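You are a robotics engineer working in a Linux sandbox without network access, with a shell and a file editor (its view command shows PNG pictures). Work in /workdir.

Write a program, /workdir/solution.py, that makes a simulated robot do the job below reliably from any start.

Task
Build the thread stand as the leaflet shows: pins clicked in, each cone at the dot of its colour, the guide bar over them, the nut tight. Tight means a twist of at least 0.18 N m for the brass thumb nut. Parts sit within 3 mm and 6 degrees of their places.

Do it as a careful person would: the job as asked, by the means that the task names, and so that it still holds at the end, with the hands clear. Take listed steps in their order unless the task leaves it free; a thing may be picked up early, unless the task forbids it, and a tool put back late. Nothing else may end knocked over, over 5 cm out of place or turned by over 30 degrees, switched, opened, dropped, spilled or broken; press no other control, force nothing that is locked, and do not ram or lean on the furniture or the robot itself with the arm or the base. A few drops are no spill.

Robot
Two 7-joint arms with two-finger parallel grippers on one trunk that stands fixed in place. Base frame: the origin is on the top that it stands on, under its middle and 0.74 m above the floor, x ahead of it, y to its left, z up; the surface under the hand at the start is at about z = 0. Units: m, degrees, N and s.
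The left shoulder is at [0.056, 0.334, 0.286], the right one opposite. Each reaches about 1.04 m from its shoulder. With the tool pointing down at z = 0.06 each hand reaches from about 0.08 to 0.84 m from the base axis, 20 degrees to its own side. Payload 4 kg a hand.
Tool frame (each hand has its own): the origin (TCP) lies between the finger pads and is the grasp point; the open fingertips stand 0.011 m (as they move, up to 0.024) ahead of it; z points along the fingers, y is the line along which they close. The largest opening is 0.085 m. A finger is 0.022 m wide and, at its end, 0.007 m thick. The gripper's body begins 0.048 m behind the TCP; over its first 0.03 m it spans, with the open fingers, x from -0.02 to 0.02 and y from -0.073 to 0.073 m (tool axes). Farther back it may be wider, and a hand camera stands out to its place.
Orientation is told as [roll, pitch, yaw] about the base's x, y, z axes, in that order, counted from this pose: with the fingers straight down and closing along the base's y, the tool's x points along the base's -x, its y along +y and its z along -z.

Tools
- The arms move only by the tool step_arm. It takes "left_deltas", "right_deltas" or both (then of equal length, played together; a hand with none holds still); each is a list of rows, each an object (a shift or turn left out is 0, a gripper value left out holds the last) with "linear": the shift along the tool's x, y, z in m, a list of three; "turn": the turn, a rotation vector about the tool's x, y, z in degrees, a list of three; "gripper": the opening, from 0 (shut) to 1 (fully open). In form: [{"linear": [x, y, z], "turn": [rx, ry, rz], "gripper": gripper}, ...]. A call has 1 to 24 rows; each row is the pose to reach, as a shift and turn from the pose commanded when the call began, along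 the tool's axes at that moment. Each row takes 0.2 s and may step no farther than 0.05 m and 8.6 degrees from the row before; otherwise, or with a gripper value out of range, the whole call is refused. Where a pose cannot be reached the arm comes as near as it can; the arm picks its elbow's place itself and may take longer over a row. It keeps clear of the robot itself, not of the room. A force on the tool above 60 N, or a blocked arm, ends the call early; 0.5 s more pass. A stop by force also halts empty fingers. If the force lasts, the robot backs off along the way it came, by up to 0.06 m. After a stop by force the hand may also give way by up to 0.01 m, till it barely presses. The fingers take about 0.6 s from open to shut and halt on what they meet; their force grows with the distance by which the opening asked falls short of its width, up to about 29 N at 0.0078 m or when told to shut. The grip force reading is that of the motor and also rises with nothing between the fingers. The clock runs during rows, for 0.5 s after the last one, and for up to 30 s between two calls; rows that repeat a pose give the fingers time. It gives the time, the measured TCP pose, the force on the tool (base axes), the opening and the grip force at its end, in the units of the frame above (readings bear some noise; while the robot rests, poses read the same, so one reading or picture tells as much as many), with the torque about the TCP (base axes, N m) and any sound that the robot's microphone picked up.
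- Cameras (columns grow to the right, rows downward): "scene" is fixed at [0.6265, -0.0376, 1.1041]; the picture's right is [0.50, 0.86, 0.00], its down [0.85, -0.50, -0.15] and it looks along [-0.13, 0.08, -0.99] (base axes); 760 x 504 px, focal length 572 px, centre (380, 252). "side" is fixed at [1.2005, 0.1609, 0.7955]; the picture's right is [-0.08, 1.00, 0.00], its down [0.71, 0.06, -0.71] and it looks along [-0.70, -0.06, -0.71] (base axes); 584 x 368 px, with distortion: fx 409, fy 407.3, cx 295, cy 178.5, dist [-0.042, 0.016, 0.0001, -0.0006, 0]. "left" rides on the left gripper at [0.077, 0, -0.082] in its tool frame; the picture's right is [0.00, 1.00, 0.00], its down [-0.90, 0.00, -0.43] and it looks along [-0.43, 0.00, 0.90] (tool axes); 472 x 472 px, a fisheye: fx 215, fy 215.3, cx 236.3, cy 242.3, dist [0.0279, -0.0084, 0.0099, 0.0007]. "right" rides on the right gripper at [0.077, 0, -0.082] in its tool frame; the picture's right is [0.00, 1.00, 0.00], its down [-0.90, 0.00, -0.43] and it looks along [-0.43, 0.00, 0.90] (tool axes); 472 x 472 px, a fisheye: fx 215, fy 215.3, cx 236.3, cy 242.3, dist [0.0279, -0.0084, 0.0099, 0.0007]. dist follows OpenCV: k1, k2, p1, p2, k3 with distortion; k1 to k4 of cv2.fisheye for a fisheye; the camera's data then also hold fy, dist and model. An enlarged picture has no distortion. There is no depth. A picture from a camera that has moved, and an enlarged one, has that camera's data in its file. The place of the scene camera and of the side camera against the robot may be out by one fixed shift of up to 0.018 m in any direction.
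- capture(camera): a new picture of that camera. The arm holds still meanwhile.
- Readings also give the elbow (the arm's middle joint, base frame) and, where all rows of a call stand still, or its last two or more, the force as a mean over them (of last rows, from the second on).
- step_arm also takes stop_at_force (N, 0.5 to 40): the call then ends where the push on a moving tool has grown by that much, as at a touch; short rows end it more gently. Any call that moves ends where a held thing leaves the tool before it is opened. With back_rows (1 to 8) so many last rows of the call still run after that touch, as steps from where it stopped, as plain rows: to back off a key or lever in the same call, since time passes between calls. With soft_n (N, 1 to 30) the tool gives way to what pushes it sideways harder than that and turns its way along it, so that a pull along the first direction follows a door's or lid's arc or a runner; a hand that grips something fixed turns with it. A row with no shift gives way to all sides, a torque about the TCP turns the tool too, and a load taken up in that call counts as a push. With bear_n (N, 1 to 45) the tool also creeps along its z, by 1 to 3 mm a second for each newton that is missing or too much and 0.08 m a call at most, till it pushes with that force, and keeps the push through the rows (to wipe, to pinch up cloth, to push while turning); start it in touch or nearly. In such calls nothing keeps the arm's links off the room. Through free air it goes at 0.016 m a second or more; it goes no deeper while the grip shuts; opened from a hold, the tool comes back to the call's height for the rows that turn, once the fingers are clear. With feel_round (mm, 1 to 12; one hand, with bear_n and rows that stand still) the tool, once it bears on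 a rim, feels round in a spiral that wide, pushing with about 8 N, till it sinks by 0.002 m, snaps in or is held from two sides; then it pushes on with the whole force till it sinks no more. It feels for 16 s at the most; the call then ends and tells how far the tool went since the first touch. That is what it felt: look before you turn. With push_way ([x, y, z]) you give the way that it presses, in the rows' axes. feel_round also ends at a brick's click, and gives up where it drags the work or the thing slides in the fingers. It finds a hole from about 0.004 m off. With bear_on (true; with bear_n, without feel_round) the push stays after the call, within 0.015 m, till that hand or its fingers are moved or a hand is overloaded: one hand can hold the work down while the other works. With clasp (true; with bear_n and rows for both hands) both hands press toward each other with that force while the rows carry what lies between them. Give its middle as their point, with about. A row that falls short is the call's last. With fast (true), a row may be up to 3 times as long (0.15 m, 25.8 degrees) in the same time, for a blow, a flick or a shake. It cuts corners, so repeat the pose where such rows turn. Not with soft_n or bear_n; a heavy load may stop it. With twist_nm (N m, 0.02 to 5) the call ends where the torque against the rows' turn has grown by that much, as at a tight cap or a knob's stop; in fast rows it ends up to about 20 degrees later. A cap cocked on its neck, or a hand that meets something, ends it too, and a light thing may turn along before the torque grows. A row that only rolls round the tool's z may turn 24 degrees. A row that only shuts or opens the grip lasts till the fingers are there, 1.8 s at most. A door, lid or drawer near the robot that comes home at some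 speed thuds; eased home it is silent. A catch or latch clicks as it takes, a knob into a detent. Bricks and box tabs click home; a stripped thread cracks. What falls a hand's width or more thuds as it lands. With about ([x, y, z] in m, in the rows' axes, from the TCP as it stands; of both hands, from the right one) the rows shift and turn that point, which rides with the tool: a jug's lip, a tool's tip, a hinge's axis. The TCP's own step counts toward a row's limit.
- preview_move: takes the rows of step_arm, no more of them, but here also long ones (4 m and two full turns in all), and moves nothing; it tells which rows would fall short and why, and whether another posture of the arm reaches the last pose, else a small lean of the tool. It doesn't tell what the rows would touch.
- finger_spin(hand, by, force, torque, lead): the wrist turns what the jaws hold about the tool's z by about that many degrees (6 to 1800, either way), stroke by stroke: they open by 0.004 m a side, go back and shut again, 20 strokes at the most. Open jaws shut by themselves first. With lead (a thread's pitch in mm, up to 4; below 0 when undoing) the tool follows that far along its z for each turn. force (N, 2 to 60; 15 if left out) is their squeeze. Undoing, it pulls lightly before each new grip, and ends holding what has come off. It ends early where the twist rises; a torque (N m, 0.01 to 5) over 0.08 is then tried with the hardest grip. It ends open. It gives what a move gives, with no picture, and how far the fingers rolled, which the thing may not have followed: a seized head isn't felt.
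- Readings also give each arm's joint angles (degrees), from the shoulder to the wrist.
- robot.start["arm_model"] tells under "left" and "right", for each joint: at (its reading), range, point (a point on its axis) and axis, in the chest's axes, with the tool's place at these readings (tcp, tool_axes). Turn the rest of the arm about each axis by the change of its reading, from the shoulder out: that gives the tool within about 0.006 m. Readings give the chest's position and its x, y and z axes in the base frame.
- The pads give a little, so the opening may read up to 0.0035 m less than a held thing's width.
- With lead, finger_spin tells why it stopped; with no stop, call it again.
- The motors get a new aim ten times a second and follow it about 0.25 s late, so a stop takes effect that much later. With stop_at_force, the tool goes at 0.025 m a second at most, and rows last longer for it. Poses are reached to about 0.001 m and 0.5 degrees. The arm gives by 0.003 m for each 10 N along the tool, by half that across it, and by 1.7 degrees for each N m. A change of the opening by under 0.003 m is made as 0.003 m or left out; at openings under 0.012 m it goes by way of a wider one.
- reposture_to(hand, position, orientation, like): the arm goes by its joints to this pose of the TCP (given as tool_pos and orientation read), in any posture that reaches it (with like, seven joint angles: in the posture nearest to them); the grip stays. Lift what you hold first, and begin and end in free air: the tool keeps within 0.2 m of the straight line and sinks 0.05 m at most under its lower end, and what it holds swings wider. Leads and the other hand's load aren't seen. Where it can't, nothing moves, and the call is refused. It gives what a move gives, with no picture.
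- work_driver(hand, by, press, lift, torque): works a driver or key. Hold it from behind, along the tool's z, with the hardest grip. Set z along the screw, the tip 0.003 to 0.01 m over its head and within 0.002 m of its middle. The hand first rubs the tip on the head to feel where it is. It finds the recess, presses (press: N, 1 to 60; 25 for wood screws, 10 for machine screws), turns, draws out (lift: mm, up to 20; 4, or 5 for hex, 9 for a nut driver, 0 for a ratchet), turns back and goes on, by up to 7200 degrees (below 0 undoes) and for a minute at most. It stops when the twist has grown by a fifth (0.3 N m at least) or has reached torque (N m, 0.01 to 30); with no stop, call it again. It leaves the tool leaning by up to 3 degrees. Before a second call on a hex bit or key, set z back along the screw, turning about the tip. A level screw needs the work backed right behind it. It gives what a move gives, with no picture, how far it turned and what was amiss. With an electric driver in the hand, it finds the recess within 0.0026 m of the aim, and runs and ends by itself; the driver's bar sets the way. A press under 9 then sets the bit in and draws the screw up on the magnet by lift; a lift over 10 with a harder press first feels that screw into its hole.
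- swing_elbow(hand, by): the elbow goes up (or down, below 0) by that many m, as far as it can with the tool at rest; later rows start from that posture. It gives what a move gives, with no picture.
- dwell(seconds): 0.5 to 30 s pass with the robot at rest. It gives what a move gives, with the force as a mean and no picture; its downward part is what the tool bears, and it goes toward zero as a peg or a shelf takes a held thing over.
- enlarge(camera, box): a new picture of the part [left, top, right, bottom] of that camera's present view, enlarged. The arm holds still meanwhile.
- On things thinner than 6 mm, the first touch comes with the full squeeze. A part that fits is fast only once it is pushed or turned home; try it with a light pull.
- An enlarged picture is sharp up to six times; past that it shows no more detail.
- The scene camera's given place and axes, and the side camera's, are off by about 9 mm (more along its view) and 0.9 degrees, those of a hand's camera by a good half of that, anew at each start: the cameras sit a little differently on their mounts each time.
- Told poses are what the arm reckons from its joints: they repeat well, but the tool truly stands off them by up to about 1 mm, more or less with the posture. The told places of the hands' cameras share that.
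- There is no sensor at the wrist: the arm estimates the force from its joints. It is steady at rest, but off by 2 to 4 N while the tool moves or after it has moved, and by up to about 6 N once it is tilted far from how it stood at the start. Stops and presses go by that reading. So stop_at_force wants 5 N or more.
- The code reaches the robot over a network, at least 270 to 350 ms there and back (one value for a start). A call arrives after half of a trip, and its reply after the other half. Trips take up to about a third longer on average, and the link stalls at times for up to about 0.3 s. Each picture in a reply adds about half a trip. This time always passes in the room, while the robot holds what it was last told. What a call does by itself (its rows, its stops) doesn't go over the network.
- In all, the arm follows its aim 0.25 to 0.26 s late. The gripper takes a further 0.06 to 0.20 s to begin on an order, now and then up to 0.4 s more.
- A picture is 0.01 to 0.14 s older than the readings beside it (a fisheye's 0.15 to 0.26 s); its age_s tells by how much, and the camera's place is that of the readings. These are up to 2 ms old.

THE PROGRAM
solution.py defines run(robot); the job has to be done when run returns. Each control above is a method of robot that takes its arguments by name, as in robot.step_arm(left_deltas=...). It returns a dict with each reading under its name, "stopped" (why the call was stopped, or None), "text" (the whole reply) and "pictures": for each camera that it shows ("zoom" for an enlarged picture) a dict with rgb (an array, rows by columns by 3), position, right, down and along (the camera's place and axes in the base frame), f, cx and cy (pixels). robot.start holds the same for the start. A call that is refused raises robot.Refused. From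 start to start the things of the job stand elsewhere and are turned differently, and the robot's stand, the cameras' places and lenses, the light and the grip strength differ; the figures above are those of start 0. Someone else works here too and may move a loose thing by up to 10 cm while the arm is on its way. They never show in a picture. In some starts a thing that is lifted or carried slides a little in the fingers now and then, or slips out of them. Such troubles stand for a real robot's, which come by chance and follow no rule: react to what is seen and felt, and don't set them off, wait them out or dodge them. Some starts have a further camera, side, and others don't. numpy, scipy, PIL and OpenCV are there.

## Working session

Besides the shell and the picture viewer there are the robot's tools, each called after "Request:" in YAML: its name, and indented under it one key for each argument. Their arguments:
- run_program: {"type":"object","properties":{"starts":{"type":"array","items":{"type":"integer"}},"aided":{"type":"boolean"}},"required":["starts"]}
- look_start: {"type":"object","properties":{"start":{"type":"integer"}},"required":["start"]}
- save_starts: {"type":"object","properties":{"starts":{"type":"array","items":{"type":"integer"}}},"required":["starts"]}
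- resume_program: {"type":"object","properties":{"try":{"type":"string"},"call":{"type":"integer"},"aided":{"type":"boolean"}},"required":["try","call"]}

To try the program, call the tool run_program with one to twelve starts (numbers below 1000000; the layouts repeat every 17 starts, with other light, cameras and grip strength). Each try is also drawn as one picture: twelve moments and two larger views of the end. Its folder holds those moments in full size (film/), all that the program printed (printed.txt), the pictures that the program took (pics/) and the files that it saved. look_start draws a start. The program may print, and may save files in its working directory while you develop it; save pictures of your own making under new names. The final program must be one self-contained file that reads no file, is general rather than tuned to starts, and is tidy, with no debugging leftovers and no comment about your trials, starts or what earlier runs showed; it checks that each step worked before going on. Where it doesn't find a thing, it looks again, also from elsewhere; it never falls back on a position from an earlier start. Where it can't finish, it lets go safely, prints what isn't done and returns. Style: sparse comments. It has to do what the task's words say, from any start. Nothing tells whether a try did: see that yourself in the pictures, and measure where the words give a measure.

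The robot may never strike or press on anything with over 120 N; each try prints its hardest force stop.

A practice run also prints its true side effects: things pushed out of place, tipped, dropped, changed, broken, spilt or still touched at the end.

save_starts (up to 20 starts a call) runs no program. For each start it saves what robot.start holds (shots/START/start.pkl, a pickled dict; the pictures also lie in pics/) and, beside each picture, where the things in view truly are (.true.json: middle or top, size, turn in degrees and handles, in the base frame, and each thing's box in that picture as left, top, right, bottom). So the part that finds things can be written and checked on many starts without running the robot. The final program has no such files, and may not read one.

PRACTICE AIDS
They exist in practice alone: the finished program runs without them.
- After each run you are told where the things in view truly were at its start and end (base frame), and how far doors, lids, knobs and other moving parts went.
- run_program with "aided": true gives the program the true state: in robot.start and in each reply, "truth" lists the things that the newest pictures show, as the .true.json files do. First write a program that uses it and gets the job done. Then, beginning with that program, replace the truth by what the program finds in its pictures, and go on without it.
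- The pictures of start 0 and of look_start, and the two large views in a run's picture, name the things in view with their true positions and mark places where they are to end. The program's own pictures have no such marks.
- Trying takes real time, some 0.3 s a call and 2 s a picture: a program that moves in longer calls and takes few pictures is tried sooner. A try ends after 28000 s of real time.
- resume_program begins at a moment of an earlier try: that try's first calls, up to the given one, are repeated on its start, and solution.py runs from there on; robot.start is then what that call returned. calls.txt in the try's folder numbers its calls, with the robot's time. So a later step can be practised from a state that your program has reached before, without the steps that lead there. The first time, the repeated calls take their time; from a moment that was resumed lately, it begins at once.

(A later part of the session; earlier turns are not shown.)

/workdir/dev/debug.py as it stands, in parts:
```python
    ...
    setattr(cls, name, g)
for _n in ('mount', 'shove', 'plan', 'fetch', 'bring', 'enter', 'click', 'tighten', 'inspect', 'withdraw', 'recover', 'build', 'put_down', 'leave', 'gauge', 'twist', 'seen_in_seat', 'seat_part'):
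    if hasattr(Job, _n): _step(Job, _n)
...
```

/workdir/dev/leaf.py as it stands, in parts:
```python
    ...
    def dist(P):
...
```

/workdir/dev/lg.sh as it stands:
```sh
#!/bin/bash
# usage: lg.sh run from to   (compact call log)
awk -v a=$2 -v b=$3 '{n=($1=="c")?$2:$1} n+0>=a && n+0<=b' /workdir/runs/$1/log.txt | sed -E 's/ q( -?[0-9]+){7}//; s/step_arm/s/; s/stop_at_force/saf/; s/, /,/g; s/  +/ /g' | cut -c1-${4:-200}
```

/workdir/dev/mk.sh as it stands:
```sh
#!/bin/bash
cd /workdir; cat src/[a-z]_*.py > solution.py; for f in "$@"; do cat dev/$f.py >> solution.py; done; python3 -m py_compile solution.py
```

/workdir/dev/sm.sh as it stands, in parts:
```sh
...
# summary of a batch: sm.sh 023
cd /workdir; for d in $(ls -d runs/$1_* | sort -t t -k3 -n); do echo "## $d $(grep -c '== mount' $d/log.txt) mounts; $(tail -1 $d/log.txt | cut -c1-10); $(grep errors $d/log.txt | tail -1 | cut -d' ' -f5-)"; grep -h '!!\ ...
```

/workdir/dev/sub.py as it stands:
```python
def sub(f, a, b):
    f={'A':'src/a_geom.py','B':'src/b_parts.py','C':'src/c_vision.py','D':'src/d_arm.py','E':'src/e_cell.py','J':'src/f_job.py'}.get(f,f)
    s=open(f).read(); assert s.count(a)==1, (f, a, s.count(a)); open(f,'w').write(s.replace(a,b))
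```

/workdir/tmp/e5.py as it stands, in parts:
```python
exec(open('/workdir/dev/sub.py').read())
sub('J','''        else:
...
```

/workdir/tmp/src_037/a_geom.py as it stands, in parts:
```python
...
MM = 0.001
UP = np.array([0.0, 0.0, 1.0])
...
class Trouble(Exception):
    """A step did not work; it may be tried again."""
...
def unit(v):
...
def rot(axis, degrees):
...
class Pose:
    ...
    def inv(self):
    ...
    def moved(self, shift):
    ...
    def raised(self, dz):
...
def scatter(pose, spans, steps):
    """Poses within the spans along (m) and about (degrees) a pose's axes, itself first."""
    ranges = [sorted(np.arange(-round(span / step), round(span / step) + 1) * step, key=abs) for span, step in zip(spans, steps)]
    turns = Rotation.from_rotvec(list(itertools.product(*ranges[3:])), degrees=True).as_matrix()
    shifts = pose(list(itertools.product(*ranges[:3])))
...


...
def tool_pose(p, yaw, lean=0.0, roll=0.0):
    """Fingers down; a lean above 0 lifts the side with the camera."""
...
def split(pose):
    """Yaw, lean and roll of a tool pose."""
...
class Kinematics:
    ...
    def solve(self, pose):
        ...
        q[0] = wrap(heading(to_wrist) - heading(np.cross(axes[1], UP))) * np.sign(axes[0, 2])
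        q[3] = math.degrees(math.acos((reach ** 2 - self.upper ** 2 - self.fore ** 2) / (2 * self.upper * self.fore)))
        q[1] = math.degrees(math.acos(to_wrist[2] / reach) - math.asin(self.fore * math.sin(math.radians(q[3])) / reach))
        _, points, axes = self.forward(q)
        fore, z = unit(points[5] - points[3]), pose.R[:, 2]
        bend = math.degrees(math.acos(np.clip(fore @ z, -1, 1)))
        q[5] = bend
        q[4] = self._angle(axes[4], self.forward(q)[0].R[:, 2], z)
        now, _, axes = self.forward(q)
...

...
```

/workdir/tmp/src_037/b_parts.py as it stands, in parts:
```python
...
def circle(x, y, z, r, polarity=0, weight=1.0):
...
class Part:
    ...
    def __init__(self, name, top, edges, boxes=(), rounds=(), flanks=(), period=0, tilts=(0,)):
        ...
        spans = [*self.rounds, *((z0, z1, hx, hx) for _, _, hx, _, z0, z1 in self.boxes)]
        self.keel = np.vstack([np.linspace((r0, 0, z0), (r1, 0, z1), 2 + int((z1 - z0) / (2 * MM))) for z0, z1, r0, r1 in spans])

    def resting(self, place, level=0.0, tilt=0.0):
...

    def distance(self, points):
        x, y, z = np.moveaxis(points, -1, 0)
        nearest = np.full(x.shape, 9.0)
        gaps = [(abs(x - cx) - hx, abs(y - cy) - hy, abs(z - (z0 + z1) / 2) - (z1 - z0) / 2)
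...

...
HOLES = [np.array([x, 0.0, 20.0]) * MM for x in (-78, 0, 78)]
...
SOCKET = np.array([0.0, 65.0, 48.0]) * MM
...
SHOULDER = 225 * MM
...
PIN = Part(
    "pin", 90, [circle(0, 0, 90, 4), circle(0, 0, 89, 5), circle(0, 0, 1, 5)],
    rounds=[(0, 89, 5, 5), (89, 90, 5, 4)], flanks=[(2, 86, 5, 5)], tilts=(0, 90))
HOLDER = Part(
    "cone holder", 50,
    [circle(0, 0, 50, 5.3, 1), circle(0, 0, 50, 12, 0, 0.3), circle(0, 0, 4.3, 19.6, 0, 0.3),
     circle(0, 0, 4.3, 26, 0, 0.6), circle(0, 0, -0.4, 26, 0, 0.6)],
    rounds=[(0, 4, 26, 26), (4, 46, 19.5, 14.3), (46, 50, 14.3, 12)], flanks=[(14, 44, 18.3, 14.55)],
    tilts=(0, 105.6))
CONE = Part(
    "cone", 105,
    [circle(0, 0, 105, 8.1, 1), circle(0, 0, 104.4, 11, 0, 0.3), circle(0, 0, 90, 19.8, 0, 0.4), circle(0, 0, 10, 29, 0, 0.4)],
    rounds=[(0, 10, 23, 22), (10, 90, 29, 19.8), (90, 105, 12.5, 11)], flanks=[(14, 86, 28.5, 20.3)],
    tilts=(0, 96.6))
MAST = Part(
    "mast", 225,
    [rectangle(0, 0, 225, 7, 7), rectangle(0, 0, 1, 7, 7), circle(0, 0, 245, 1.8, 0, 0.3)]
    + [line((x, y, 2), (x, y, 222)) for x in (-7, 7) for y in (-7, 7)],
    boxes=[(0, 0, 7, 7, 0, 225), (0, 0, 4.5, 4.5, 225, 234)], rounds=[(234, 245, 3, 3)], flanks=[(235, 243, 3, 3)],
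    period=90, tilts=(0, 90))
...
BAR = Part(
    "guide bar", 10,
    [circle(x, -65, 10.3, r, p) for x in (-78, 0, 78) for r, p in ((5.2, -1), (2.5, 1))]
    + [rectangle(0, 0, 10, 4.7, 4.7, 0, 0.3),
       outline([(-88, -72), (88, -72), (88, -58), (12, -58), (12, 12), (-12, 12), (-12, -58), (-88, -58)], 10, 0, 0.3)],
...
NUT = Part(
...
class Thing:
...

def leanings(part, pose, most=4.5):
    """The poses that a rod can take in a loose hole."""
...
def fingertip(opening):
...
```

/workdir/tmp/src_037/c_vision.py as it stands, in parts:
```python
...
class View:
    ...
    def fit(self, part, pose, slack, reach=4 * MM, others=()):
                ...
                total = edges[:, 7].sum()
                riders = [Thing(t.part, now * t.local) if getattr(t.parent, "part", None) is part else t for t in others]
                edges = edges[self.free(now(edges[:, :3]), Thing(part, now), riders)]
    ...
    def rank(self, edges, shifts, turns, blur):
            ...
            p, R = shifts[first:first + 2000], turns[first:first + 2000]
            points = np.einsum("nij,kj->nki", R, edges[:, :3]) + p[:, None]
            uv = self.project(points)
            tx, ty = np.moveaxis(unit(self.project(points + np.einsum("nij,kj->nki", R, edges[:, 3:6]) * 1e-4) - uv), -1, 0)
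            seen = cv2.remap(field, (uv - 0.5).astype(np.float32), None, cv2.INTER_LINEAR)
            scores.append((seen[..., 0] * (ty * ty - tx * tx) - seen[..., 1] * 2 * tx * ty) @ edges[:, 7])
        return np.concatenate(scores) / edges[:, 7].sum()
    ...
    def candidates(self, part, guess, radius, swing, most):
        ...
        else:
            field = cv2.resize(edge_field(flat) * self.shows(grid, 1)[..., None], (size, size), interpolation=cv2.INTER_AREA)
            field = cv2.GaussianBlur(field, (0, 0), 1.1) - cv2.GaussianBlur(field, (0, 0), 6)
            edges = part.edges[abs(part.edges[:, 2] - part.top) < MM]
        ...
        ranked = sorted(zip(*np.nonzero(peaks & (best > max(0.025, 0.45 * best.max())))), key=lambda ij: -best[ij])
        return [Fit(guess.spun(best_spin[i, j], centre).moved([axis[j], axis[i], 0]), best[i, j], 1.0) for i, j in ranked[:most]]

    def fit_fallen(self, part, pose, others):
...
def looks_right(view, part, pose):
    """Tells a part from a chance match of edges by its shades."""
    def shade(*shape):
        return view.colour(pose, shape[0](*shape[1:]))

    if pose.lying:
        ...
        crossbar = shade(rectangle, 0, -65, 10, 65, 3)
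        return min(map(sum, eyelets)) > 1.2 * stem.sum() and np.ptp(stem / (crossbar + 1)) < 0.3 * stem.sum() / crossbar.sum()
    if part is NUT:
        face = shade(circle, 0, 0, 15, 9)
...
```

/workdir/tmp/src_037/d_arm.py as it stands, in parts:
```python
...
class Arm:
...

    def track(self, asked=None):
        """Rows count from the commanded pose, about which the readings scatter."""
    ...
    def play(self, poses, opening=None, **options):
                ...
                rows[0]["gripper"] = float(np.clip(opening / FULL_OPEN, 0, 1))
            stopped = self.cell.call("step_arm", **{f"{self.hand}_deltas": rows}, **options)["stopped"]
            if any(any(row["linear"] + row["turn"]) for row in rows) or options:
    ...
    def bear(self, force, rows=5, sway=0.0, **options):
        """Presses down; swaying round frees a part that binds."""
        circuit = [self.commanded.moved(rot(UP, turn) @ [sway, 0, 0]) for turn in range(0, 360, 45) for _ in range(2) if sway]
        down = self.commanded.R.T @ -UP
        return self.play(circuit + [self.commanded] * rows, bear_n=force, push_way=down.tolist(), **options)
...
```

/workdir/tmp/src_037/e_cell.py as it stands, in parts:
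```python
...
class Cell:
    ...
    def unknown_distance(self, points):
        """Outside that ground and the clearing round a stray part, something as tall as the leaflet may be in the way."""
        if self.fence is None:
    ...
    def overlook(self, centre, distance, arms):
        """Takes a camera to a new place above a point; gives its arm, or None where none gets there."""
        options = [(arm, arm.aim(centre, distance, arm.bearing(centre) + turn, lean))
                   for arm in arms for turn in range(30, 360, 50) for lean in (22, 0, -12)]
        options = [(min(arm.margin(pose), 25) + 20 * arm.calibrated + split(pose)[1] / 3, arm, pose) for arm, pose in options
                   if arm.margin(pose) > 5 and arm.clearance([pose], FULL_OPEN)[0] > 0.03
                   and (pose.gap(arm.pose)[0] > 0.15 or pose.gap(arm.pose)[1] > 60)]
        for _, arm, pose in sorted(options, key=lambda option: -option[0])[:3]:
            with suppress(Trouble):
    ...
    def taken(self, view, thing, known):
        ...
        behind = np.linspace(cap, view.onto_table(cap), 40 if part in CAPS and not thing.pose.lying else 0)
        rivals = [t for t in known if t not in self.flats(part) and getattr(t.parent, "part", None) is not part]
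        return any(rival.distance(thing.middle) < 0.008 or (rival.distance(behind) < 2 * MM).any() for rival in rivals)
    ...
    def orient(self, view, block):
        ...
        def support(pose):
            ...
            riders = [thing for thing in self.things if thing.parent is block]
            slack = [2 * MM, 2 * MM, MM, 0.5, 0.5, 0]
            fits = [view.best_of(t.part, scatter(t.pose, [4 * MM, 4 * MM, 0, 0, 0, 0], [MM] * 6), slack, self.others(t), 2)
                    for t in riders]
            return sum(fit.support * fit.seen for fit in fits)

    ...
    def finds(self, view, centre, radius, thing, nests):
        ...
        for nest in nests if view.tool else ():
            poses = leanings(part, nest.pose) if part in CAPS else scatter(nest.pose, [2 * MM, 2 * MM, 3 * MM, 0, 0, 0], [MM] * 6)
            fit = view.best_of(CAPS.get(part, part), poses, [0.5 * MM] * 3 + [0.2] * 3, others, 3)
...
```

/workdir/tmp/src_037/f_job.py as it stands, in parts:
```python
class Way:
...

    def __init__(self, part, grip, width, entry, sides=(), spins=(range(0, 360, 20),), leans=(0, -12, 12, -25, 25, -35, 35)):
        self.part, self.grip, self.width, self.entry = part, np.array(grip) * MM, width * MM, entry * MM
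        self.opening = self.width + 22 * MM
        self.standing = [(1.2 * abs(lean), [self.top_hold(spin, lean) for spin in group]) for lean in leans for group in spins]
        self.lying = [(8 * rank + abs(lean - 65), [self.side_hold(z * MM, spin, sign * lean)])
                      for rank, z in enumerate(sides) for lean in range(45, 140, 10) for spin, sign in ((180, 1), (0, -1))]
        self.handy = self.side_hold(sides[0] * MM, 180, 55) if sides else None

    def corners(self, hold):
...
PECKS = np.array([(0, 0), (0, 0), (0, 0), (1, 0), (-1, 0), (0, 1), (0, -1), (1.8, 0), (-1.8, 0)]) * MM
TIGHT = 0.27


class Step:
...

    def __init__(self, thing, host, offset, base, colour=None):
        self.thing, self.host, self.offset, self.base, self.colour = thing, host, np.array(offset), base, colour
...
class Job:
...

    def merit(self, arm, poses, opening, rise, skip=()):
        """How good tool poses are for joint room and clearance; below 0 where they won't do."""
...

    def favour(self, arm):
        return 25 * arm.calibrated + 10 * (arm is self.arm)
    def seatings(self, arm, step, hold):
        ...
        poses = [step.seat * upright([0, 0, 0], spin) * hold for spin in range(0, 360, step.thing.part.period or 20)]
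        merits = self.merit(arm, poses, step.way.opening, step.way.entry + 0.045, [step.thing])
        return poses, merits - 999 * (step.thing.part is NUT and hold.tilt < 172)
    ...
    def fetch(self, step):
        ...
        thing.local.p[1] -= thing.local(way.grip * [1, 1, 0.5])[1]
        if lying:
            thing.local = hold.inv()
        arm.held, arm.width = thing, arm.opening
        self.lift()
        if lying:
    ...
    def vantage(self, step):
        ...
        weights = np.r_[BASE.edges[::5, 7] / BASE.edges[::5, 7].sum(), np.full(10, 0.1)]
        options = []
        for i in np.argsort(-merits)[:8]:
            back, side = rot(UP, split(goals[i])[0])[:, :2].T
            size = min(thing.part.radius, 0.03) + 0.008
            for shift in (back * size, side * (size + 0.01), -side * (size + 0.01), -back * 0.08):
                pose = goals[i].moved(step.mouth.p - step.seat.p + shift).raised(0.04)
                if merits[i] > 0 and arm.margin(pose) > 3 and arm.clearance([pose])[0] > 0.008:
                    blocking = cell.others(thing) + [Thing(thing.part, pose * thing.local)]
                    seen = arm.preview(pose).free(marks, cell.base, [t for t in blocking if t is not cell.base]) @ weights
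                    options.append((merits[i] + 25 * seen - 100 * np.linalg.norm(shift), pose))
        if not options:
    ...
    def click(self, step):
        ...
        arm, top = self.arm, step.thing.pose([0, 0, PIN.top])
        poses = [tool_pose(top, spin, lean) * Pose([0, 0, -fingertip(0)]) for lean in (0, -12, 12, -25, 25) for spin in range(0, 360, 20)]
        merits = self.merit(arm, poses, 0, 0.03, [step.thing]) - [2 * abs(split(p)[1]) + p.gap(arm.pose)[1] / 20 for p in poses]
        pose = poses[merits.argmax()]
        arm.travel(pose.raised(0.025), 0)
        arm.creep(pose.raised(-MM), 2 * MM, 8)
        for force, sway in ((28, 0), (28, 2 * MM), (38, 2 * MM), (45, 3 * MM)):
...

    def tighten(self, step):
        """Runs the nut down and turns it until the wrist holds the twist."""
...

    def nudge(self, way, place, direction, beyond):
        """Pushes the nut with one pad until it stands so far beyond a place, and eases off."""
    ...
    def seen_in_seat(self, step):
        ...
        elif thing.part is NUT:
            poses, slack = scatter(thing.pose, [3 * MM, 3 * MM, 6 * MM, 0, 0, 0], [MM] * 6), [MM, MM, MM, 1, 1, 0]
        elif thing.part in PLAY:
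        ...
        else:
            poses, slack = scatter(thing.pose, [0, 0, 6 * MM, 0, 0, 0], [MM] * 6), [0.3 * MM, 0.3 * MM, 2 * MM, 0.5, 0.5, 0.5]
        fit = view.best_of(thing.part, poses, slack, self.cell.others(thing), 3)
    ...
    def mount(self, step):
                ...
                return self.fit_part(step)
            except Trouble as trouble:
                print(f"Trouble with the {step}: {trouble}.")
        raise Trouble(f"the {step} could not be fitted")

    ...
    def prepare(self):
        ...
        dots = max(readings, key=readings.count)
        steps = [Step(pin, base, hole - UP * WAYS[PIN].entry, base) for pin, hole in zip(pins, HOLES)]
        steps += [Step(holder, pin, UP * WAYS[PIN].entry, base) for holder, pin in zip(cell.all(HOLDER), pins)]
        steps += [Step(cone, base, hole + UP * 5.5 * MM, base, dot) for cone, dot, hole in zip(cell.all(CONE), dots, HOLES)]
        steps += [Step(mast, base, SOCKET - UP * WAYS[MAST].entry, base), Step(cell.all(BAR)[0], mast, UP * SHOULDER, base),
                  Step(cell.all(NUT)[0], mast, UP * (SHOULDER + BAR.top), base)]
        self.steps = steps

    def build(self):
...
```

```bash
cd /workdir && python3 - <<'EOF'
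exec(open('dev/sub.py').read())
sub('A','''    ranges = [sorted(np.arange(-round(span / step), round(span / step) + 1) * step, key=abs) for span, step in zip(spans, steps)]
''','''    counts = [round(span / step) for span, step in zip(spans, steps)]
    ranges = [sorted(np.arange(-count, count + 1) * step, key=abs) for count, step in zip(counts, steps)]
''')
sub('A','''        q[3] = math.degrees(math.acos((reach ** 2 - self.upper ** 2 - self.fore ** 2) / (2 * self.upper * self.fore)))
        q[1] = math.degrees(math.acos(to_wrist[2] / reach) - math.asin(self.fore * math.sin(math.radians(q[3])) / reach))
''','''        elbow = math.acos((reach ** 2 - self.upper ** 2 - self.fore ** 2) / (2 * self.upper * self.fore))
        q[1] = math.degrees(math.acos(to_wrist[2] / reach) - math.asin(self.fore * math.sin(elbow) / reach))
        q[3] = math.degrees(elbow)
''')
sub('A','''        bend = math.degrees(math.acos(np.clip(fore @ z, -1, 1)))
        q[5] = bend
''','''        q[5] = math.degrees(math.acos(np.clip(fore @ z, -1, 1)))
''')
sub('B','''2 + int((z1 - z0) / (2 * MM))) for z0, z1, r0, r1 in spans])''','''2 + int((z1 - z0) / (2 * MM)))
                               for z0, z1, r0, r1 in spans])''')
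sub('B','''circle(0, 0, 104.4, 11, 0, 0.3), circle(0, 0, 90, 19.8, 0, 0.4), circle(0, 0, 10, 29, 0, 0.4)],''','''circle(0, 0, 104.4, 11, 0, 0.3), circle(0, 0, 90, 19.8, 0, 0.4),
     circle(0, 0, 10, 29, 0, 0.4)],''')
sub('B','''    def distance(self, points):
        return self.part.distance(self.pose.inv()(points))
''','''    def stands_in(self, part):
        return getattr(self.parent, "part", None) is part

    def distance(self, points):
        return self.part.distance(self.pose.inv()(points))
''')
sub('C','''if getattr(t.parent, "part", None) is part else t for t in others]''','''if t.stands_in(part) else t for t in others]''')
sub('E','''and getattr(t.parent, "part", None) is not part]''','''and not t.stands_in(part)]''')
sub('C','''            points = np.einsum("nij,kj->nki", R, edges[:, :3]) + p[:, None]
            uv = self.project(points)
            tx, ty = np.moveaxis(unit(self.project(points + np.einsum("nij,kj->nki", R, edges[:, 3:6]) * 1e-4) - uv), -1, 0)
''','''            points = np.einsum("nij,kj->nki", R, edges[:, :3]) + p[:, None]
            tangents = np.einsum("nij,kj->nki", R, edges[:, 3:6])
            uv = self.project(points)
            tx, ty = np.moveaxis(unit(self.project(points + tangents * 1e-4) - uv), -1, 0)
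''')
sub('C','''        if lying:
            field = patch_field(part, cv2.resize(flat, (size, size), interpolation=cv2.INTER_AREA), cell)
            field *= self.unblocked(grid[::shrink, ::shrink])[..., None]
''','''        shrunk = partial(cv2.resize, dsize=(size, size), interpolation=cv2.INTER_AREA)
        if lying:
            field = patch_field(part, shrunk(flat), cell) * self.unblocked(grid[::shrink, ::shrink])[..., None]
''')
sub('C','''            field = cv2.resize(edge_field(flat) * self.shows(grid, 1)[..., None], (size, size), interpolation=cv2.INTER_AREA)
''','''            field = shrunk(edge_field(flat) * self.shows(grid, 1)[..., None])
''')
sub('C','''best[i, j], 1.0) for i, j in ranked[:most]]''','''best[i, j], 1.0)
                for i, j in ranked[:most]]''')
sub('C','''        return min(map(sum, eyelets)) > 1.2 * stem.sum() and np.ptp(stem / (crossbar + 1)) < 0.3 * stem.sum() / crossbar.sum()
''','''        alike = np.ptp(stem / (crossbar + 1)) < 0.3 * stem.sum() / crossbar.sum()
        return alike and min(map(sum, eyelets)) > 1.2 * stem.sum()
''')
sub('C','''    def shade(*shape):
        return view.colour(pose, shape[0](*shape[1:]))
''','''    def shade(shape, *sizes):
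        return view.colour(pose, shape(*sizes))
''')
sub('D','''        circuit = [self.commanded.moved(rot(UP, turn) @ [sway, 0, 0]) for turn in range(0, 360, 45) for _ in range(2) if sway]
''','''        turns = np.repeat(range(0, 360, 45), 2) if sway else ()
        circuit = [self.commanded.moved(rot(UP, turn) @ [sway, 0, 0]) for turn in turns]
''')
sub('E','''"""Outside that ground and the clearing round a stray part, something as tall as the leaflet may be in the way."""''','''"""Outside that ground and the clearing round a stray part, things as tall as the leaflet may stand."""''')
sub('E','''        options = [(arm, arm.aim(centre, distance, arm.bearing(centre) + turn, lean))
                   for arm in arms for turn in range(30, 360, 50) for lean in (22, 0, -12)]
        options = [(min(arm.margin(pose), 25) + 20 * arm.calibrated + split(pose)[1] / 3, arm, pose) for arm, pose in options
                   if arm.margin(pose) > 5 and arm.clearance([pose], FULL_OPEN)[0] > 0.03
                   and (pose.gap(arm.pose)[0] > 0.15 or pose.gap(arm.pose)[1] > 60)]
''','''        options = []
        for arm, turn, lean in itertools.product(arms, range(30, 360, 50), (22, 0, -12)):
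            pose = arm.aim(centre, distance, arm.bearing(centre) + turn, lean)
            margin, (shift, swing) = arm.margin(pose), pose.gap(arm.pose)
            if margin > 5 and arm.clearance([pose], FULL_OPEN)[0] > 0.03 and (shift > 0.15 or swing > 60):
                options.append((min(margin, 25) + 20 * arm.calibrated + lean / 3, arm, pose))
''')
sub('E','''            slack = [2 * MM, 2 * MM, MM, 0.5, 0.5, 0]
            fits = [view.best_of(t.part, scatter(t.pose, [4 * MM, 4 * MM, 0, 0, 0, 0], [MM] * 6), slack, self.others(t), 2)
                    for t in riders]
''','''            slack = [2 * MM, 2 * MM, MM, 0.5, 0.5, 0]
            fits = [view.best_of(t.part, shiftings(t.pose, 4, 0), slack, self.others(t), 2) for t in riders]
''')
sub('E','''else scatter(nest.pose, [2 * MM, 2 * MM, 3 * MM, 0, 0, 0], [MM] * 6)''','''else shiftings(nest.pose, 2, 3)''')
sub('B','''def leanings(part''','''def shiftings(pose, across, along):
    """A pose shifted by up to so many mm across and along its z."""
    return scatter(pose, [across * MM, across * MM, along * MM, 0, 0, 0], [MM] * 6)


def leanings(part''')
sub('J','''scatter(thing.pose, [3 * MM, 3 * MM, 6 * MM, 0, 0, 0], [MM] * 6), [MM, MM, MM, 1, 1, 0]''','''shiftings(thing.pose, 3, 6), [MM, MM, MM, 1, 1, 0]''')
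sub('J','''scatter(thing.pose, [0, 0, 6 * MM, 0, 0, 0], [MM] * 6), [0.3''','''shiftings(thing.pose, 0, 6), [0.3''')
sub('J','''    def __init__(self, part, grip, width, entry, sides=(), spins=(range(0, 360, 20),), leans=(0, -12, 12, -25, 25, -35, 35)):
''','''    def __init__(self, part, grip, width, entry, sides=(), spins=(range(0, 360, 20),)):
''')
sub('J','''        self.standing = [(1.2 * abs(lean), [self.top_hold(spin, lean) for spin in group]) for lean in leans for group in spins]
''','''        self.standing = [(1.2 * abs(lean), [self.top_hold(spin, lean) for spin in group])
                         for lean in (0, -12, 12, -25, 25, -35, 35) for group in spins]
''')
sub('J','''                      for rank, z in enumerate(sides) for lean in range(45, 140, 10) for spin, sign in ((180, 1), (0, -1))]
''','''                      for rank, z in enumerate(sides) for lean in range(45, 140, 10)
                      for spin, sign in ((180, 1), (0, -1))]
''')
# merit -> Arm.merits
s=open('src/f_job.py').read()
a=s.index('    def merit(self, arm'); b=s.index('    def favour(self')
s=s[:a]+s[b:]
s=s.replace('self.merit(arm, ','arm.merits(')
open('src/f_job.py','w').write(s)
sub('D','''    def track(self, asked=None):''','''    def merits(self, poses, opening, rise, skip=()):
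        """How good tool poses are for joint room and clearance; below 0 where they won't do."""
        merits = np.full(len(poses), -999.0)
        for i, (pose, gap) in enumerate(zip(poses, self.clearance(poses, opening, skip, load=False))):
            margin = min(self.margin(pose), self.margin(pose.raised(rise))) if gap > 0.5 * MM else 0
            if margin > 3:
                failures = sum(math.dist(pose.p[:2], bad.p[:2]) < 0.04 and pose.gap(bad)[1] < 25 for bad in self.shunned)
                merits[i] = 100 + min(margin, 35) + min(gap, 0.02) * 1000 - 25 * min(failures, 3)
        return merits

    def track(self, asked=None):''')
sub('J','''                    blocking = cell.others(thing) + [Thing(thing.part, pose * thing.local)]
                    seen = arm.preview(pose).free(marks, cell.base, [t for t in blocking if t is not cell.base]) @ weights
''','''                    blocking = fixed + [Thing(thing.part, pose * thing.local)]
                    seen = arm.preview(pose).free(marks, cell.base, blocking) @ weights
''')
sub('J','''        options = []
        for i in np.argsort(-merits)[:8]:''','''        fixed = [other for other in cell.others(thing) if other is not cell.base]
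        options = []
        for i in np.argsort(-merits)[:8]:''')
sub('J','''Pose([0, 0, -fingertip(0)]) for lean in (0, -12, 12, -25, 25) for spin in range(0, 360, 20)]
        merits = arm.merits(poses, 0, 0.03, [step.thing]) - [2 * abs(split(p)[1]) + p.gap(arm.pose)[1] / 20 for p in poses]
        pose = poses[merits.argmax()]
''','''Pose([0, 0, -fingertip(0)])
                 for lean in (0, -12, 12, -25, 25) for spin in range(0, 360, 20)]
        costs = [2 * abs(split(pose)[1]) + pose.gap(arm.pose)[1] / 20 for pose in poses]
        pose = poses[np.argmax(arm.merits(poses, 0, 0.03, [step.thing]) - costs)]
''')
sub('J','''        steps = [Step(pin, base, hole - UP * WAYS[PIN].entry, base) for pin, hole in zip(pins, HOLES)]
        steps += [Step(holder, pin, UP * WAYS[PIN].entry, base) for holder, pin in zip(cell.all(HOLDER), pins)]
        steps += [Step(cone, base, hole + UP * 5.5 * MM, base, dot) for cone, dot, hole in zip(cell.all(CONE), dots, HOLES)]
        steps += [Step(mast, base, SOCKET - UP * WAYS[MAST].entry, base), Step(cell.all(BAR)[0], mast, UP * SHOULDER, base),
                  Step(cell.all(NUT)[0], mast, UP * (SHOULDER + BAR.top), base)]
        self.steps = steps
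''','''        step = partial(Step, base)
        self.steps = [
            *(step(pin, base, hole - UP * WAYS[PIN].entry) for pin, hole in zip(pins, HOLES)),
            *(step(holder, pin, UP * WAYS[PIN].entry) for holder, pin in zip(cell.all(HOLDER), pins)),
            *(step(cone, base, hole + UP * 5.5 * MM, dot) for cone, dot, hole in zip(cell.all(CONE), dots, HOLES)),
            step(mast, base, SOCKET - UP * WAYS[MAST].entry),
            step(cell.all(BAR)[0], mast, UP * SHOULDER),
            step(cell.all(NUT)[0], mast, UP * (SHOULDER + BAR.top))]
''')
sub('J','''def __init__(self, thing, host, offset, base, colour=None):''','''def __init__(self, base, thing, host, offset, colour=None):''')
EOF
dev/mk.sh; awk 'length>120 {print FILENAME": "FNR": "$0}' src/*.py; grep -n "merit(" src/*.py dev/debug.py
```

```text
src/d_arm.py: 70:                 failures = sum(math.dist(pose.p[:2], bad.p[:2]) < 0.04 and pose.gap(bad)[1] < 25 for bad in self.shunned)
```

```bash
cd /workdir && python3 - <<'EOF'
exec(open('dev/sub.py').read())
sub('D','''                failures = sum(math.dist(pose.p[:2], bad.p[:2]) < 0.04 and pose.gap(bad)[1] < 25 for bad in self.shunned)
                merits[i] = 100 + min(margin, 35) + min(gap, 0.02) * 1000 - 25 * min(failures, 3)
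''','''                fails = sum(math.dist(pose.p[:2], bad.p[:2]) < 0.04 and pose.gap(bad)[1] < 25 for bad in self.shunned)
                merits[i] = 100 + min(margin, 35) + min(gap, 0.02) * 1000 - 25 * min(fails, 3)
''')
sub('J','''    except Trouble as trouble:
        print(f"Not finished: {trouble}.")
''','''    except Exception as trouble:
        print(f"Not finished: {trouble}.")
''')
EOF
cat dev/res.sh; cat dev/x8.py; ls runs/038_start68/state*; grep -h "twist\|errors\|nut height" runs/038_start6[1378]/log.txt | cut -c1-80
```

```text
#!/bin/bash
# usage: res.sh run call [extra dev files]
cd /workdir; r=$1; c=$2; shift 2; dev/mk.sh debug "$@"
cat >> solution.py <<EOT

_Job = Job
def Job(robot):
    job = load_state('/workdir/runs/$r/state$(printf %04d $c).pkl', robot)
    if 'patch' in globals(): patch(job)
    return job
EOT
def lean_of(job, step):
    arm, cell = job.arm, job.cell
    cell.overlook(step.seat([0, 0, PIN.top]), 0.24, [arm]); job.survey_base()
    view = arm.look(step.thing.points, 0.02)
    fit = view.best_of(PIN, leanings(PIN, step.seat, 4), [0.1 * MM, 0.1 * MM, 0, 0.5, 0.5, 0], cell.others(step.thing), 3)
    off = (fit.pose([0, 0, PIN.top]) - step.seat([0, 0, PIN.top])) * [1, 1, 0]
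    print('lean', fit.pose.tilt, off / MM, fit.support)
    return off
def run(robot):
    job = Job(robot); arm = job.arm; job.cell.reply = robot.start; arm.track()
    step = job.steps[0]; step.thing.put(step.seat, job.cell.base); arm.held = None
    for over in (-1 * MM, 0, 1.5 * MM):
        off = lean_of(job, step)
        pose = max([tool_pose(step.seat([0, 0, 0.085]), heading(off) + t) for t in (90, 270)], key=arm.margin)
        arm.travel(pose.raised(0.04), 0.032); arm.reach(pose)
        room = (arm.opening - 0.01) / 2
        arm.slide(pose.moved(-unit(off) * (room + over)), MM)
        print('pushed', arm.reading('contact_force'), (arm.pose.p - pose.p) / MM, room / MM)
        arm.reach(pose); arm.reach(pose.raised(0.05))
    lean_of(job, step)
runs/038_start68/state0028.pkl
runs/038_start68/state0060.pkl
runs/038_start68/state0085.pkl
runs/038_start68/state0109.pkl
runs/038_start68/state0116.pkl
runs/038_start68/state0145.pkl
runs/038_start68/state0171.pkl
runs/038_start68/state0192.pkl
runs/038_start68/state0212.pkl
runs/038_start68/state0231.pkl
runs/038_start68/state0251.pkl
runs/038_start68/state0275.pkl
runs/038_start68/state0297.pkl
307 626s   errors [-0.1  -2.69 -1.23] 0.068
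331 736s   nut height 3.776
  c 336 finger_sp l 0 {'by': 900, 'lead': 1.0, 'torque': 0.25} [0.3328, 0.193, 0
341 864s   twist 0.34
343 865s   nut height -2.42
345 865s   errors [-0.42 -1.01 -0.77] -2.119
292 600s   errors [-0.65 -2.75 -1.53] 0.066
315 700s   nut height 2.133
  c 320 finger_sp l 0 {'by': 900, 'lead': 1.0, 'torque': 0.25} [0.365, 0.1937, 0
325 836s   twist 0.51
327 838s   nut height 0.87
329 838s   errors [-1.12 -0.36 -0.27] -2.209
286 604s   errors [-0.04 -2.67 -1.17] -0.021
310 719s   nut height 3.392
  c 315 finger_sp l 0 {'by': 900, 'lead': 1.0, 'torque': 0.25} [0.4862, 0.0331, 
320 850s   twist 0.36
322 852s   nut height 0.871
324 852s   errors [-0.32 -1.85 -0.3 ] -0.977
332 872s   errors [ 0.97  0.58 -0.38] -1.467
297 623s   errors [-0.28 -2.63 -1.12] -0.013
325 744s   nut height 4.011
  c 330 finger_sp l 0 {'by': 900, 'lead': 1.0, 'torque': 0.25} [0.3561, 0.1503, 
335 873s   twist 0.54
337 875s   nut height 1.091
339 875s   errors [-0.53 -0.24 -0.33] -2.9
```

```bash
cd /workdir && for d in runs/03[268]_*; do echo -n "$(grep 'nut height' $d/log.txt | tail -1 | awk '{print $NF}')/$(grep ' twist ' $d/log.txt | awk '{printf "%s,", $NF}') "; done; echo; dev/lg.sh 038_start61 334 348 170
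```

```text
-0.19/for'],0.4, 1.321/for'],0.45, -0.015/for'],0.2,0.36, / 0.135/for'],0.39, -0.761/for'],0.4, 0.196/for'],0.55, 0.838/for'],0.46, -0.123/for'],0.46, -0.992/for'],0.43, 0.859/for'],0.42, / 1.097/for'],0.09,0.21,0.26,0.06,for'],0.11,0.21,0.23,0.35, -0.205/for'],0.48, 0.154/for'],0.43, -1.373/for'],0.52, / / -0.618/for'],0.32, -1.638/for'],0.52, -1.609/for'],0.3, -0.061/for'],0.51, 0.88/for'],0.27, / 1.029/for'],0.4, 0.21/for'],0.36, 0.014/for'],0.47, 0.784/for'],0.54, -2.42/for'],0.34, -0.668/for'],0.44, 0.87/for'],0.51, 0.138/for'],0.43, 1.782/for'],0.46, -0.909/for'],0.3, 0.871/for'],0.36, 1.091/for'],0.54, 
 c 334 finger_sp l 0 {'by': 900,'lead': 1.0,'torque': 0.25} [0.331,0.1924,0.282] [-0.1,0.0,32.9] F [0.8,1.6,-2.2] Tz -0.04 o 0.0424 0 ['fingers rolled: 900.0','strokes: 6
 c 335 s l 1 [0.3334,0.1927,0.2831] [0.4,-0.1,32.9] F [-0.7,-1.4,-2.2] Tz -0.01 o 0.042 0 
 c 336 finger_sp l 0 {'by': 900,'lead': 1.0,'torque': 0.25} [0.3328,0.193,0.2825] [0.1,0.1,46.7] F [0.0,0.0,0.0] Tz 0.02 o 0.0424 0 ['fingers rolled: 365.0','strokes: 4',
 c 337 s l 2 [0.3327,0.193,0.2825] [0.1,0.1,46.7] F [0.1,0.0,-0.3] Tz 0.02 o 0.0496 0 
 c 338 s l 1 [0.3331,0.1921,0.2814] [0.1,0.1,46.7] F [0.0,-0.6,-1.5] Tz 0.07 o 0.0492 0 
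 c 339 s l 2 [0.3331,0.1922,0.2814] [0.1,0.1,46.7] F [0.0,-0.9,-1.6] Tz 0.09 o 0.026 22 
 c 340 s l 7 [0.3321,0.1921,0.2813] [0.0,0.2,41.0] F [-0.8,-1.4,-2.0] Tz 0.37 o 0.026 22 
 c 341 s l 2 [0.3324,0.1923,0.2813] [0.0,0.2,40.5] F [0.4,0.2,-1.3] Tz 0.03 o 0.0492 0 
341 864s twist 0.34
 c 342 s l 4 [0.3318,0.1926,0.362] [0.0,0.2,40.5] F [2.3,-0.2,-1.1] Tz 0.05 o 0.0492 0 
343 865s seen_in_seat best_of nut [-1.02 -0.47 -2.42] [ 0.14 -0.14 -0. ] sup 0.9 seen 0.91
343 865s nut height -2.42
344 865s fit_base fit base [-0.45 0.17 -0.01] [ 0. -0. -0.] sup 0.3 seen 0.07
345 865s seen_in_seat best_of guide bar [-1.59 -0.26 -0.11] [ 0.78 -2.05 -2.19] sup 0.96 seen 0.89
345 865s errors [-0.42 -1.01 -0.77] -2.119
345 865s -> leave
 c 346 s l 2 [0.332,0.1924,0.3616] [0.0,0.2,40.5] F [2.3,-0.1,-1.0] Tz 0.04 o 0.0492 0 
 c 347 s l 5 [0.3318,0.1926,0.4197] [0.0,0.2,40.4] F [-1.7,-0.2,-0.9] Tz -0.24 o 0.0492 0 
 c 348 reposture l 0 [0.2892,0.6579,0.4397] [0.3,0.0,-125.0] F [1.0,0.7,-0.2] Tz 0.09 o 0.0492 0 
```

```bash
cd /workdir && n=$(grep -n "== mount nut" runs/036_start45/log.txt | cut -d: -f1); tail -n +$n runs/036_start45/log.txt | awk '/finger_sp/{f=1} f' | sed -E 's/ q( -?[0-9]+){7}//; s/step_arm/s/; s/  +/ /g; s/, /,/g' | cut -c1-260 | head -70
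```

```text
 c 325 finger_sp l 0 {'by': 900,'lead': 1.0,'torque': 0.25} [0.3316,0.1746,0.2842] [-0.6,0.2,1.5] F [-1.7,-0.7,-0.3] Tz 0.14 o 0.0423 0 ['fingers rolled: 860.0','strokes: 6']
 c 326 s l 2 [0.3316,0.1746,0.2842] [-0.6,0.3,1.5] F [-1.7,-0.7,-0.3] Tz 0.14 o 0.0493 0 
 c 327 s l 5 [0.3324,0.1748,0.3645] [-0.6,0.2,1.5] F [-1.2,-1.4,-2.8] Tz 0.16 o 0.0493 0 
328 758s seen_in_seat best_of nut [1.04 0.45 0.05] [ 0.18 0.16 -0. ] sup 0.98 seen 0.91
328 758s nut height 2.916
 c 329 s l 7 [0.3342,0.1724,0.3236] [0.1,0.3,30.2] F [-0.5,-1.2,-0.2] Tz 0.38 o 0.0493 0 
 c 330 s l 8 {'stop_at_force': 10} [0.3334,0.1727,0.2838] [0.2,0.3,30.1] F [-0.7,-0.9,-0.1] Tz 0.18 o 0.0493 0 
 c 331 finger_sp l 0 {'by': 900,'lead': 1.0,'torque': 0.25} [0.3342,0.1745,0.28] [-0.3,0.2,29.9] F [-1.6,-2.5,-2.1] Tz 0.12 o 0.042 0 ['fingers rolled: 900.0','strokes: 6']
 c 332 s l 1 [0.3339,0.1724,0.2819] [-0.3,0.2,29.9] F [-1.3,-1.9,-1.8] Tz 0.12 o 0.042 0 
 c 333 finger_sp l 0 {'by': 900,'lead': 1.0,'torque': 0.25} [0.3346,0.173,0.2792] [-0.1,0.5,164.4] F [0.0,-1.3,-1.2] Tz 0.36 o 0.042 0 ['fingers rolled: 443.0','strokes: 5','stopped: the twist at the wrist rose to the torque asked for']
 c 334 s l 2 [0.3346,0.173,0.2792] [-0.1,0.5,164.4] F [0.0,-1.3,-1.3] Tz 0.38 o 0.0499 0 
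 c 335 s l 1 [0.3335,0.1721,0.281] [0.0,0.0,164.4] F [-0.3,-1.4,-1.4] Tz 0.17 o 0.0499 0 
 c 336 s l 2 [0.3336,0.1722,0.2808] [0.0,0.0,164.4] F [-0.1,-1.2,-1.2] Tz 0.21 o 0.0261 21 
 c 337 s l 7 [0.3334,0.1727,0.2808] [-0.1,-0.2,159.2] F [-1.9,0.6,-0.8] Tz 0.45 o 0.0261 21 
 c 338 s l 2 [0.3334,0.1727,0.2807] [-0.1,-0.2,158.7] F [-1.6,-1.4,-0.6] Tz 0.36 o 0.0493 0 
338 896s twist 0.09
 c 339 s l 2 [0.3334,0.1727,0.2808] [-0.1,-0.2,158.7] F [-1.7,-1.5,-0.7] Tz 0.38 o 0.0493 0 
 c 340 s l 1 [0.3346,0.1725,0.2808] [-0.1,-0.2,158.7] F [-1.5,-1.4,-0.7] Tz 0.23 o 0.0493 0 
 c 341 s l 2 [0.3345,0.1726,0.2808] [-0.1,-0.2,158.8] F [-1.6,-1.1,-0.6] Tz 0.29 o 0.0264 21 
 c 342 s l 7 [0.3342,0.1723,0.2808] [-0.3,0.2,153.1] F [-0.2,1.3,-2.2] Tz 0.5 o 0.0267 21 
 c 343 s l 2 [0.3343,0.1724,0.2807] [-0.3,0.2,152.6] F [-1.0,-0.1,-2.3] Tz 0.29 o 0.0499 0 
343 904s twist 0.21
 c 344 s l 2 [0.3343,0.1724,0.2807] [-0.3,0.2,152.6] F [-0.9,-0.2,-2.3] Tz 0.3 o 0.0499 0 
 c 345 s l 1 [0.3343,0.1724,0.2807] [-0.3,0.2,152.6] F [-1.0,-0.2,-2.2] Tz 0.32 o 0.0499 0 
 c 346 s l 2 [0.3337,0.1724,0.281] [0.0,0.1,152.2] F [-1.5,0.2,-1.9] Tz 0.13 o 0.0273 21 
 c 347 s l 7 [0.3341,0.1725,0.2809] [-0.1,-0.1,146.7] F [-1.7,0.2,-1.6] Tz 0.59 o 0.0275 21 
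 c 348 s l 2 [0.3341,0.1725,0.2808] [-0.1,-0.1,146.2] F [-2.0,-0.9,-1.9] Tz 0.33 o 0.0499 0 
348 912s twist 0.26
 c 349 s l 2 [0.3341,0.1725,0.2808] [-0.1,-0.1,146.2] F [-2.0,-0.9,-1.8] Tz 0.32 o 0.0499 0 
 c 350 s l 1 [0.3342,0.1725,0.2808] [0.3,0.2,145.8] F [-2.2,-0.4,-2.3] Tz 0.25 o 0.0499 0 
 c 351 s l 2 [0.3341,0.1721,0.2806] [0.3,0.1,145.8] F [-2.3,-0.8,-2.3] Tz 0.33 o 0.0275 20 
 c 352 s l 7 [0.3341,0.1724,0.2801] [0.2,-0.1,140.2] F [-1.5,-0.7,-2.4] Tz 0.39 o 0.0281 21 
 c 353 s l 2 [0.3343,0.1723,0.2805] [0.2,-0.1,139.9] F [-1.9,-1.2,-1.6] Tz 0.33 o 0.0499 0 
353 922s twist 0.06
 c 354 finger_sp l 0 {'by': 900,'lead': 1.0,'torque': 0.25} [0.3344,0.1728,0.2796] [0.1,0.2,111.6] F [-3.1,-0.3,-0.9] Tz 0.15 o 0.0423 0 ['fingers rolled: 22.0','strokes: 2','stopped: the twist at the wrist rose to the torque asked for']
 c 355 s l 2 [0.3344,0.1728,0.2796] [0.1,0.2,111.6] F [-3.3,-0.2,-0.8] Tz 0.13 o 0.0505 0 
 c 356 s l 1 [0.3342,0.1729,0.2803] [0.1,0.2,111.6] F [-3.1,-0.3,-1.1] Tz 0.23 o 0.0505 0 
 c 357 s l 2 [0.3338,0.1729,0.2804] [0.0,0.2,111.6] F [-3.0,-0.3,-0.6] Tz 0.44 o 0.0261 21 
 c 358 s l 7 [0.3335,0.1727,0.2803] [0.1,-0.1,106.2] F [-3.0,-0.3,-1.0] Tz 0.5 o 0.0267 21 
 c 359 s l 2 [0.3335,0.1727,0.2802] [0.1,-0.1,105.7] F [-1.7,-0.6,-0.9] Tz 0.39 o 0.0499 0 
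359 943s twist 0.11
 c 360 s l 2 [0.3335,0.1727,0.2802] [0.1,-0.1,105.7] F [-1.6,-0.7,-1.0] Tz 0.38 o 0.0499 0 
 c 361 s l 1 [0.3339,0.1723,0.2808] [0.1,-0.1,105.7] F [-1.6,-0.3,-0.7] Tz 0.12 o 0.0499 0 
 c 362 s l 2 [0.334,0.1722,0.2808] [0.2,-0.1,105.7] F [-1.5,-0.6,-1.0] Tz 0.34 o 0.0267 22 
 c 363 s l 7 [0.3336,0.1721,0.2809] [0.3,0.0,100.3] F [-2.5,-1.0,-1.0] Tz 0.55 o 0.0273 21 
 c 364 s l 2 [0.3339,0.172,0.281] [-0.2,0.1,99.7] F [-1.6,-0.2,-1.1] Tz 0.34 o 0.0496 0 
364 951s twist 0.21
 c 365 s l 2 [0.3339,0.172,0.2809] [-0.2,0.1,99.7] F [-1.6,-0.1,-1.2] Tz 0.32 o 0.0496 0 
 c 366 s l 1 [0.3339,0.172,0.2809] [-0.2,0.1,99.7] F [-1.6,-0.2,-1.2] Tz 0.36 o 0.0496 0 
 c 367 s l 2 [0.3339,0.172,0.2809] [-0.2,0.1,99.3] F [-1.9,-0.2,-1.0] Tz 0.32 o 0.0275 20 
 c 368 s l 7 [0.3337,0.1725,0.2808] [0.1,-0.1,93.9] F [-3.0,-1.1,-0.5] Tz 0.58 o 0.0281 21 
 c 369 s l 2 [0.3337,0.1726,0.2808] [0.1,-0.1,93.4] F [-1.7,-0.2,-0.8] Tz 0.35 o 0.0499 0 
369 959s twist 0.23
 c 370 s l 2 [0.3337,0.1725,0.2808] [0.1,-0.1,93.4] F [-1.7,-0.2,-0.7] Tz 0.32 o 0.0499 0 
 c 371 s l 1 [0.3337,0.1726,0.2808] [0.1,-0.1,93.4] F [-1.6,-0.2,-0.9] Tz 0.34 o 0.0499 0 
 c 372 s l 2 [0.3337,0.1725,0.2807] [0.0,-0.1,92.9] F [-1.6,-0.2,-0.5] Tz 0.41 o 0.0281 21 
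 c 373 s l 7 [0.3337,0.1726,0.2806] [-0.1,0.0,87.4] F [-2.4,-1.4,-0.6] Tz 0.56 o 0.0281 21 
 c 374 s l 2 [0.3339,0.1728,0.281] [-0.1,0.0,87.0] F [-1.8,-1.1,-0.5] Tz 0.21 o 0.0499 0 
374 967s twist 0.35
 c 375 s l 5 [0.334,0.1727,0.3617] [-0.3,0.1,86.5] F [-1.1,-0.5,-1.2] Tz -0.06 o 0.0499 0 
376 969s seen_in_seat best_of nut [ 0.4 -0.68 1.1 ] [ 0.16 -0.06 0. ] sup 0.98 seen 0.9
376 969s nut height 1.097
377 969s fit_base fit base [ 0.02 -0.29 0.04] [ 0. -0. 0.01] sup 1.0 seen 0.44
378 969s seen_in_seat best_of guide bar [ 0.03 0.62 -0.12] [-2.35 -1.99 -0.58] sup 0.98 seen 0.93
378 969s errors [-0.25 -2.69 -0.44] -0.558
 c 379 s l 10 [0.3323,0.1744,0.3206] [0.0,0.1,41.2] F [-1.7,-1.0,-0.7] Tz 0.44 o 0.0499 0 
 c 380 s l 4 [0.3325,0.1745,0.2808] [0.0,0.1,41.2] F [-1.9,-1.0,-1.0] Tz 0.29 o 0.0499 0 
 c 381 s l 15 [0.3227,0.1862,0.2805] [-0.1,0.1,41.2] F [-1.6,0.2,-1.1] Tz 0.25 o 0.0505 0 
 c 382 s l 20 [0.3263,0.1814,0.2812] [0.0,0.1,41.2] F [-1.3,0.3,-0.8] Tz 0.22 o 0.0499 0 
 c 383 s l 1 [0.3318,0.1743,0.2802] [0.3,-0.3,41.2] F [-0.7,-0.1,-1.2] Tz 0.21 o 0.0499 0 
```

```bash
cd /workdir && python3 - <<'EOF'
exec(open('dev/sub.py').read())
s=open('src/f_job.py').read()
a=s.index('    def tighten(self, step):'); b=s.index('    def nudge(self')
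s=s[:a]+'''    def run_down(self, step):
        """Spins the nut until the twist rises."""
        arm = self.arm
        for _ in range(5):
            if arm.act("finger_spin", by=900, lead=1.0, torque=0.25)["stopped"]:
                return
            height = max(arm.pose.p[2] - step.way.grip[2] - step.seat.p[2], 1.5 * MM)
            arm.reach(tool_pose(step.seat.raised(height)(step.way.grip), split(arm.pose)[0]))
        raise Trouble("the nut does not run down")

    def tighten(self, step):
        """The twist reads roughly, so it has to be far over the mark once, or over it several times."""
        arm, twists = self.arm, []
        pose = self.over_nut(step, max(step.thing.pose.p[2] - step.seat.p[2], 1.5 * MM))
        arm.travel(pose.raised(0.04), step.way.opening)
        if not arm.creep(pose, 5 * MM):
            raise Trouble("the hand met something on its way down to the nut")
        for _ in range(25):
            if not twists or twists[-1] < 0.4 * TIGHT:
                self.run_down(step)
            twists.append(self.twist(step))
            if twists[-1] >= 1.5 * TIGHT or sum(twist > 1.1 * TIGHT for twist in twists) >= 5:
                break
        else:
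            raise Trouble("the nut does not get tight")
        step.thing.put(step.seat, self.cell.base)
        self.withdraw()
        self.inspect(step)
        if step.thing.pose.p[2] - step.seat.p[2] > 3 * MM:
            raise Trouble("the nut is stuck above the bar")

'''+s[b:]
s=s.replace('TIGHT = 0.27\n','TIGHT = 0.18\n')
open('src/f_job.py','w').write(s)
EOF
sed -i "s/for _n in ('mount', 'shove', 'plan'/for _n in ('mount', 'run_down', 'shove', 'plan'/" dev/debug.py
for d in runs/03[268]_*; do echo -n "$(grep -c finger_sp $d/log.txt) "; done; echo; grep -h "finger_sp" runs/03[268]_*/log.txt | grep -o "'stopped[^']*'" | sort | uniq -c; dev/mk.sh debug; awk 'length>120' src/*.py
```

```text
3 3 3 0 3 3 3 3 3 3 3 0 4 3 3 3 0 0 3 3 3 3 3 0 3 3 3 3 3 3 3 3 3 3 3 3 
     32 'stopped: the twist at the wrist rose to the torque asked for'
```

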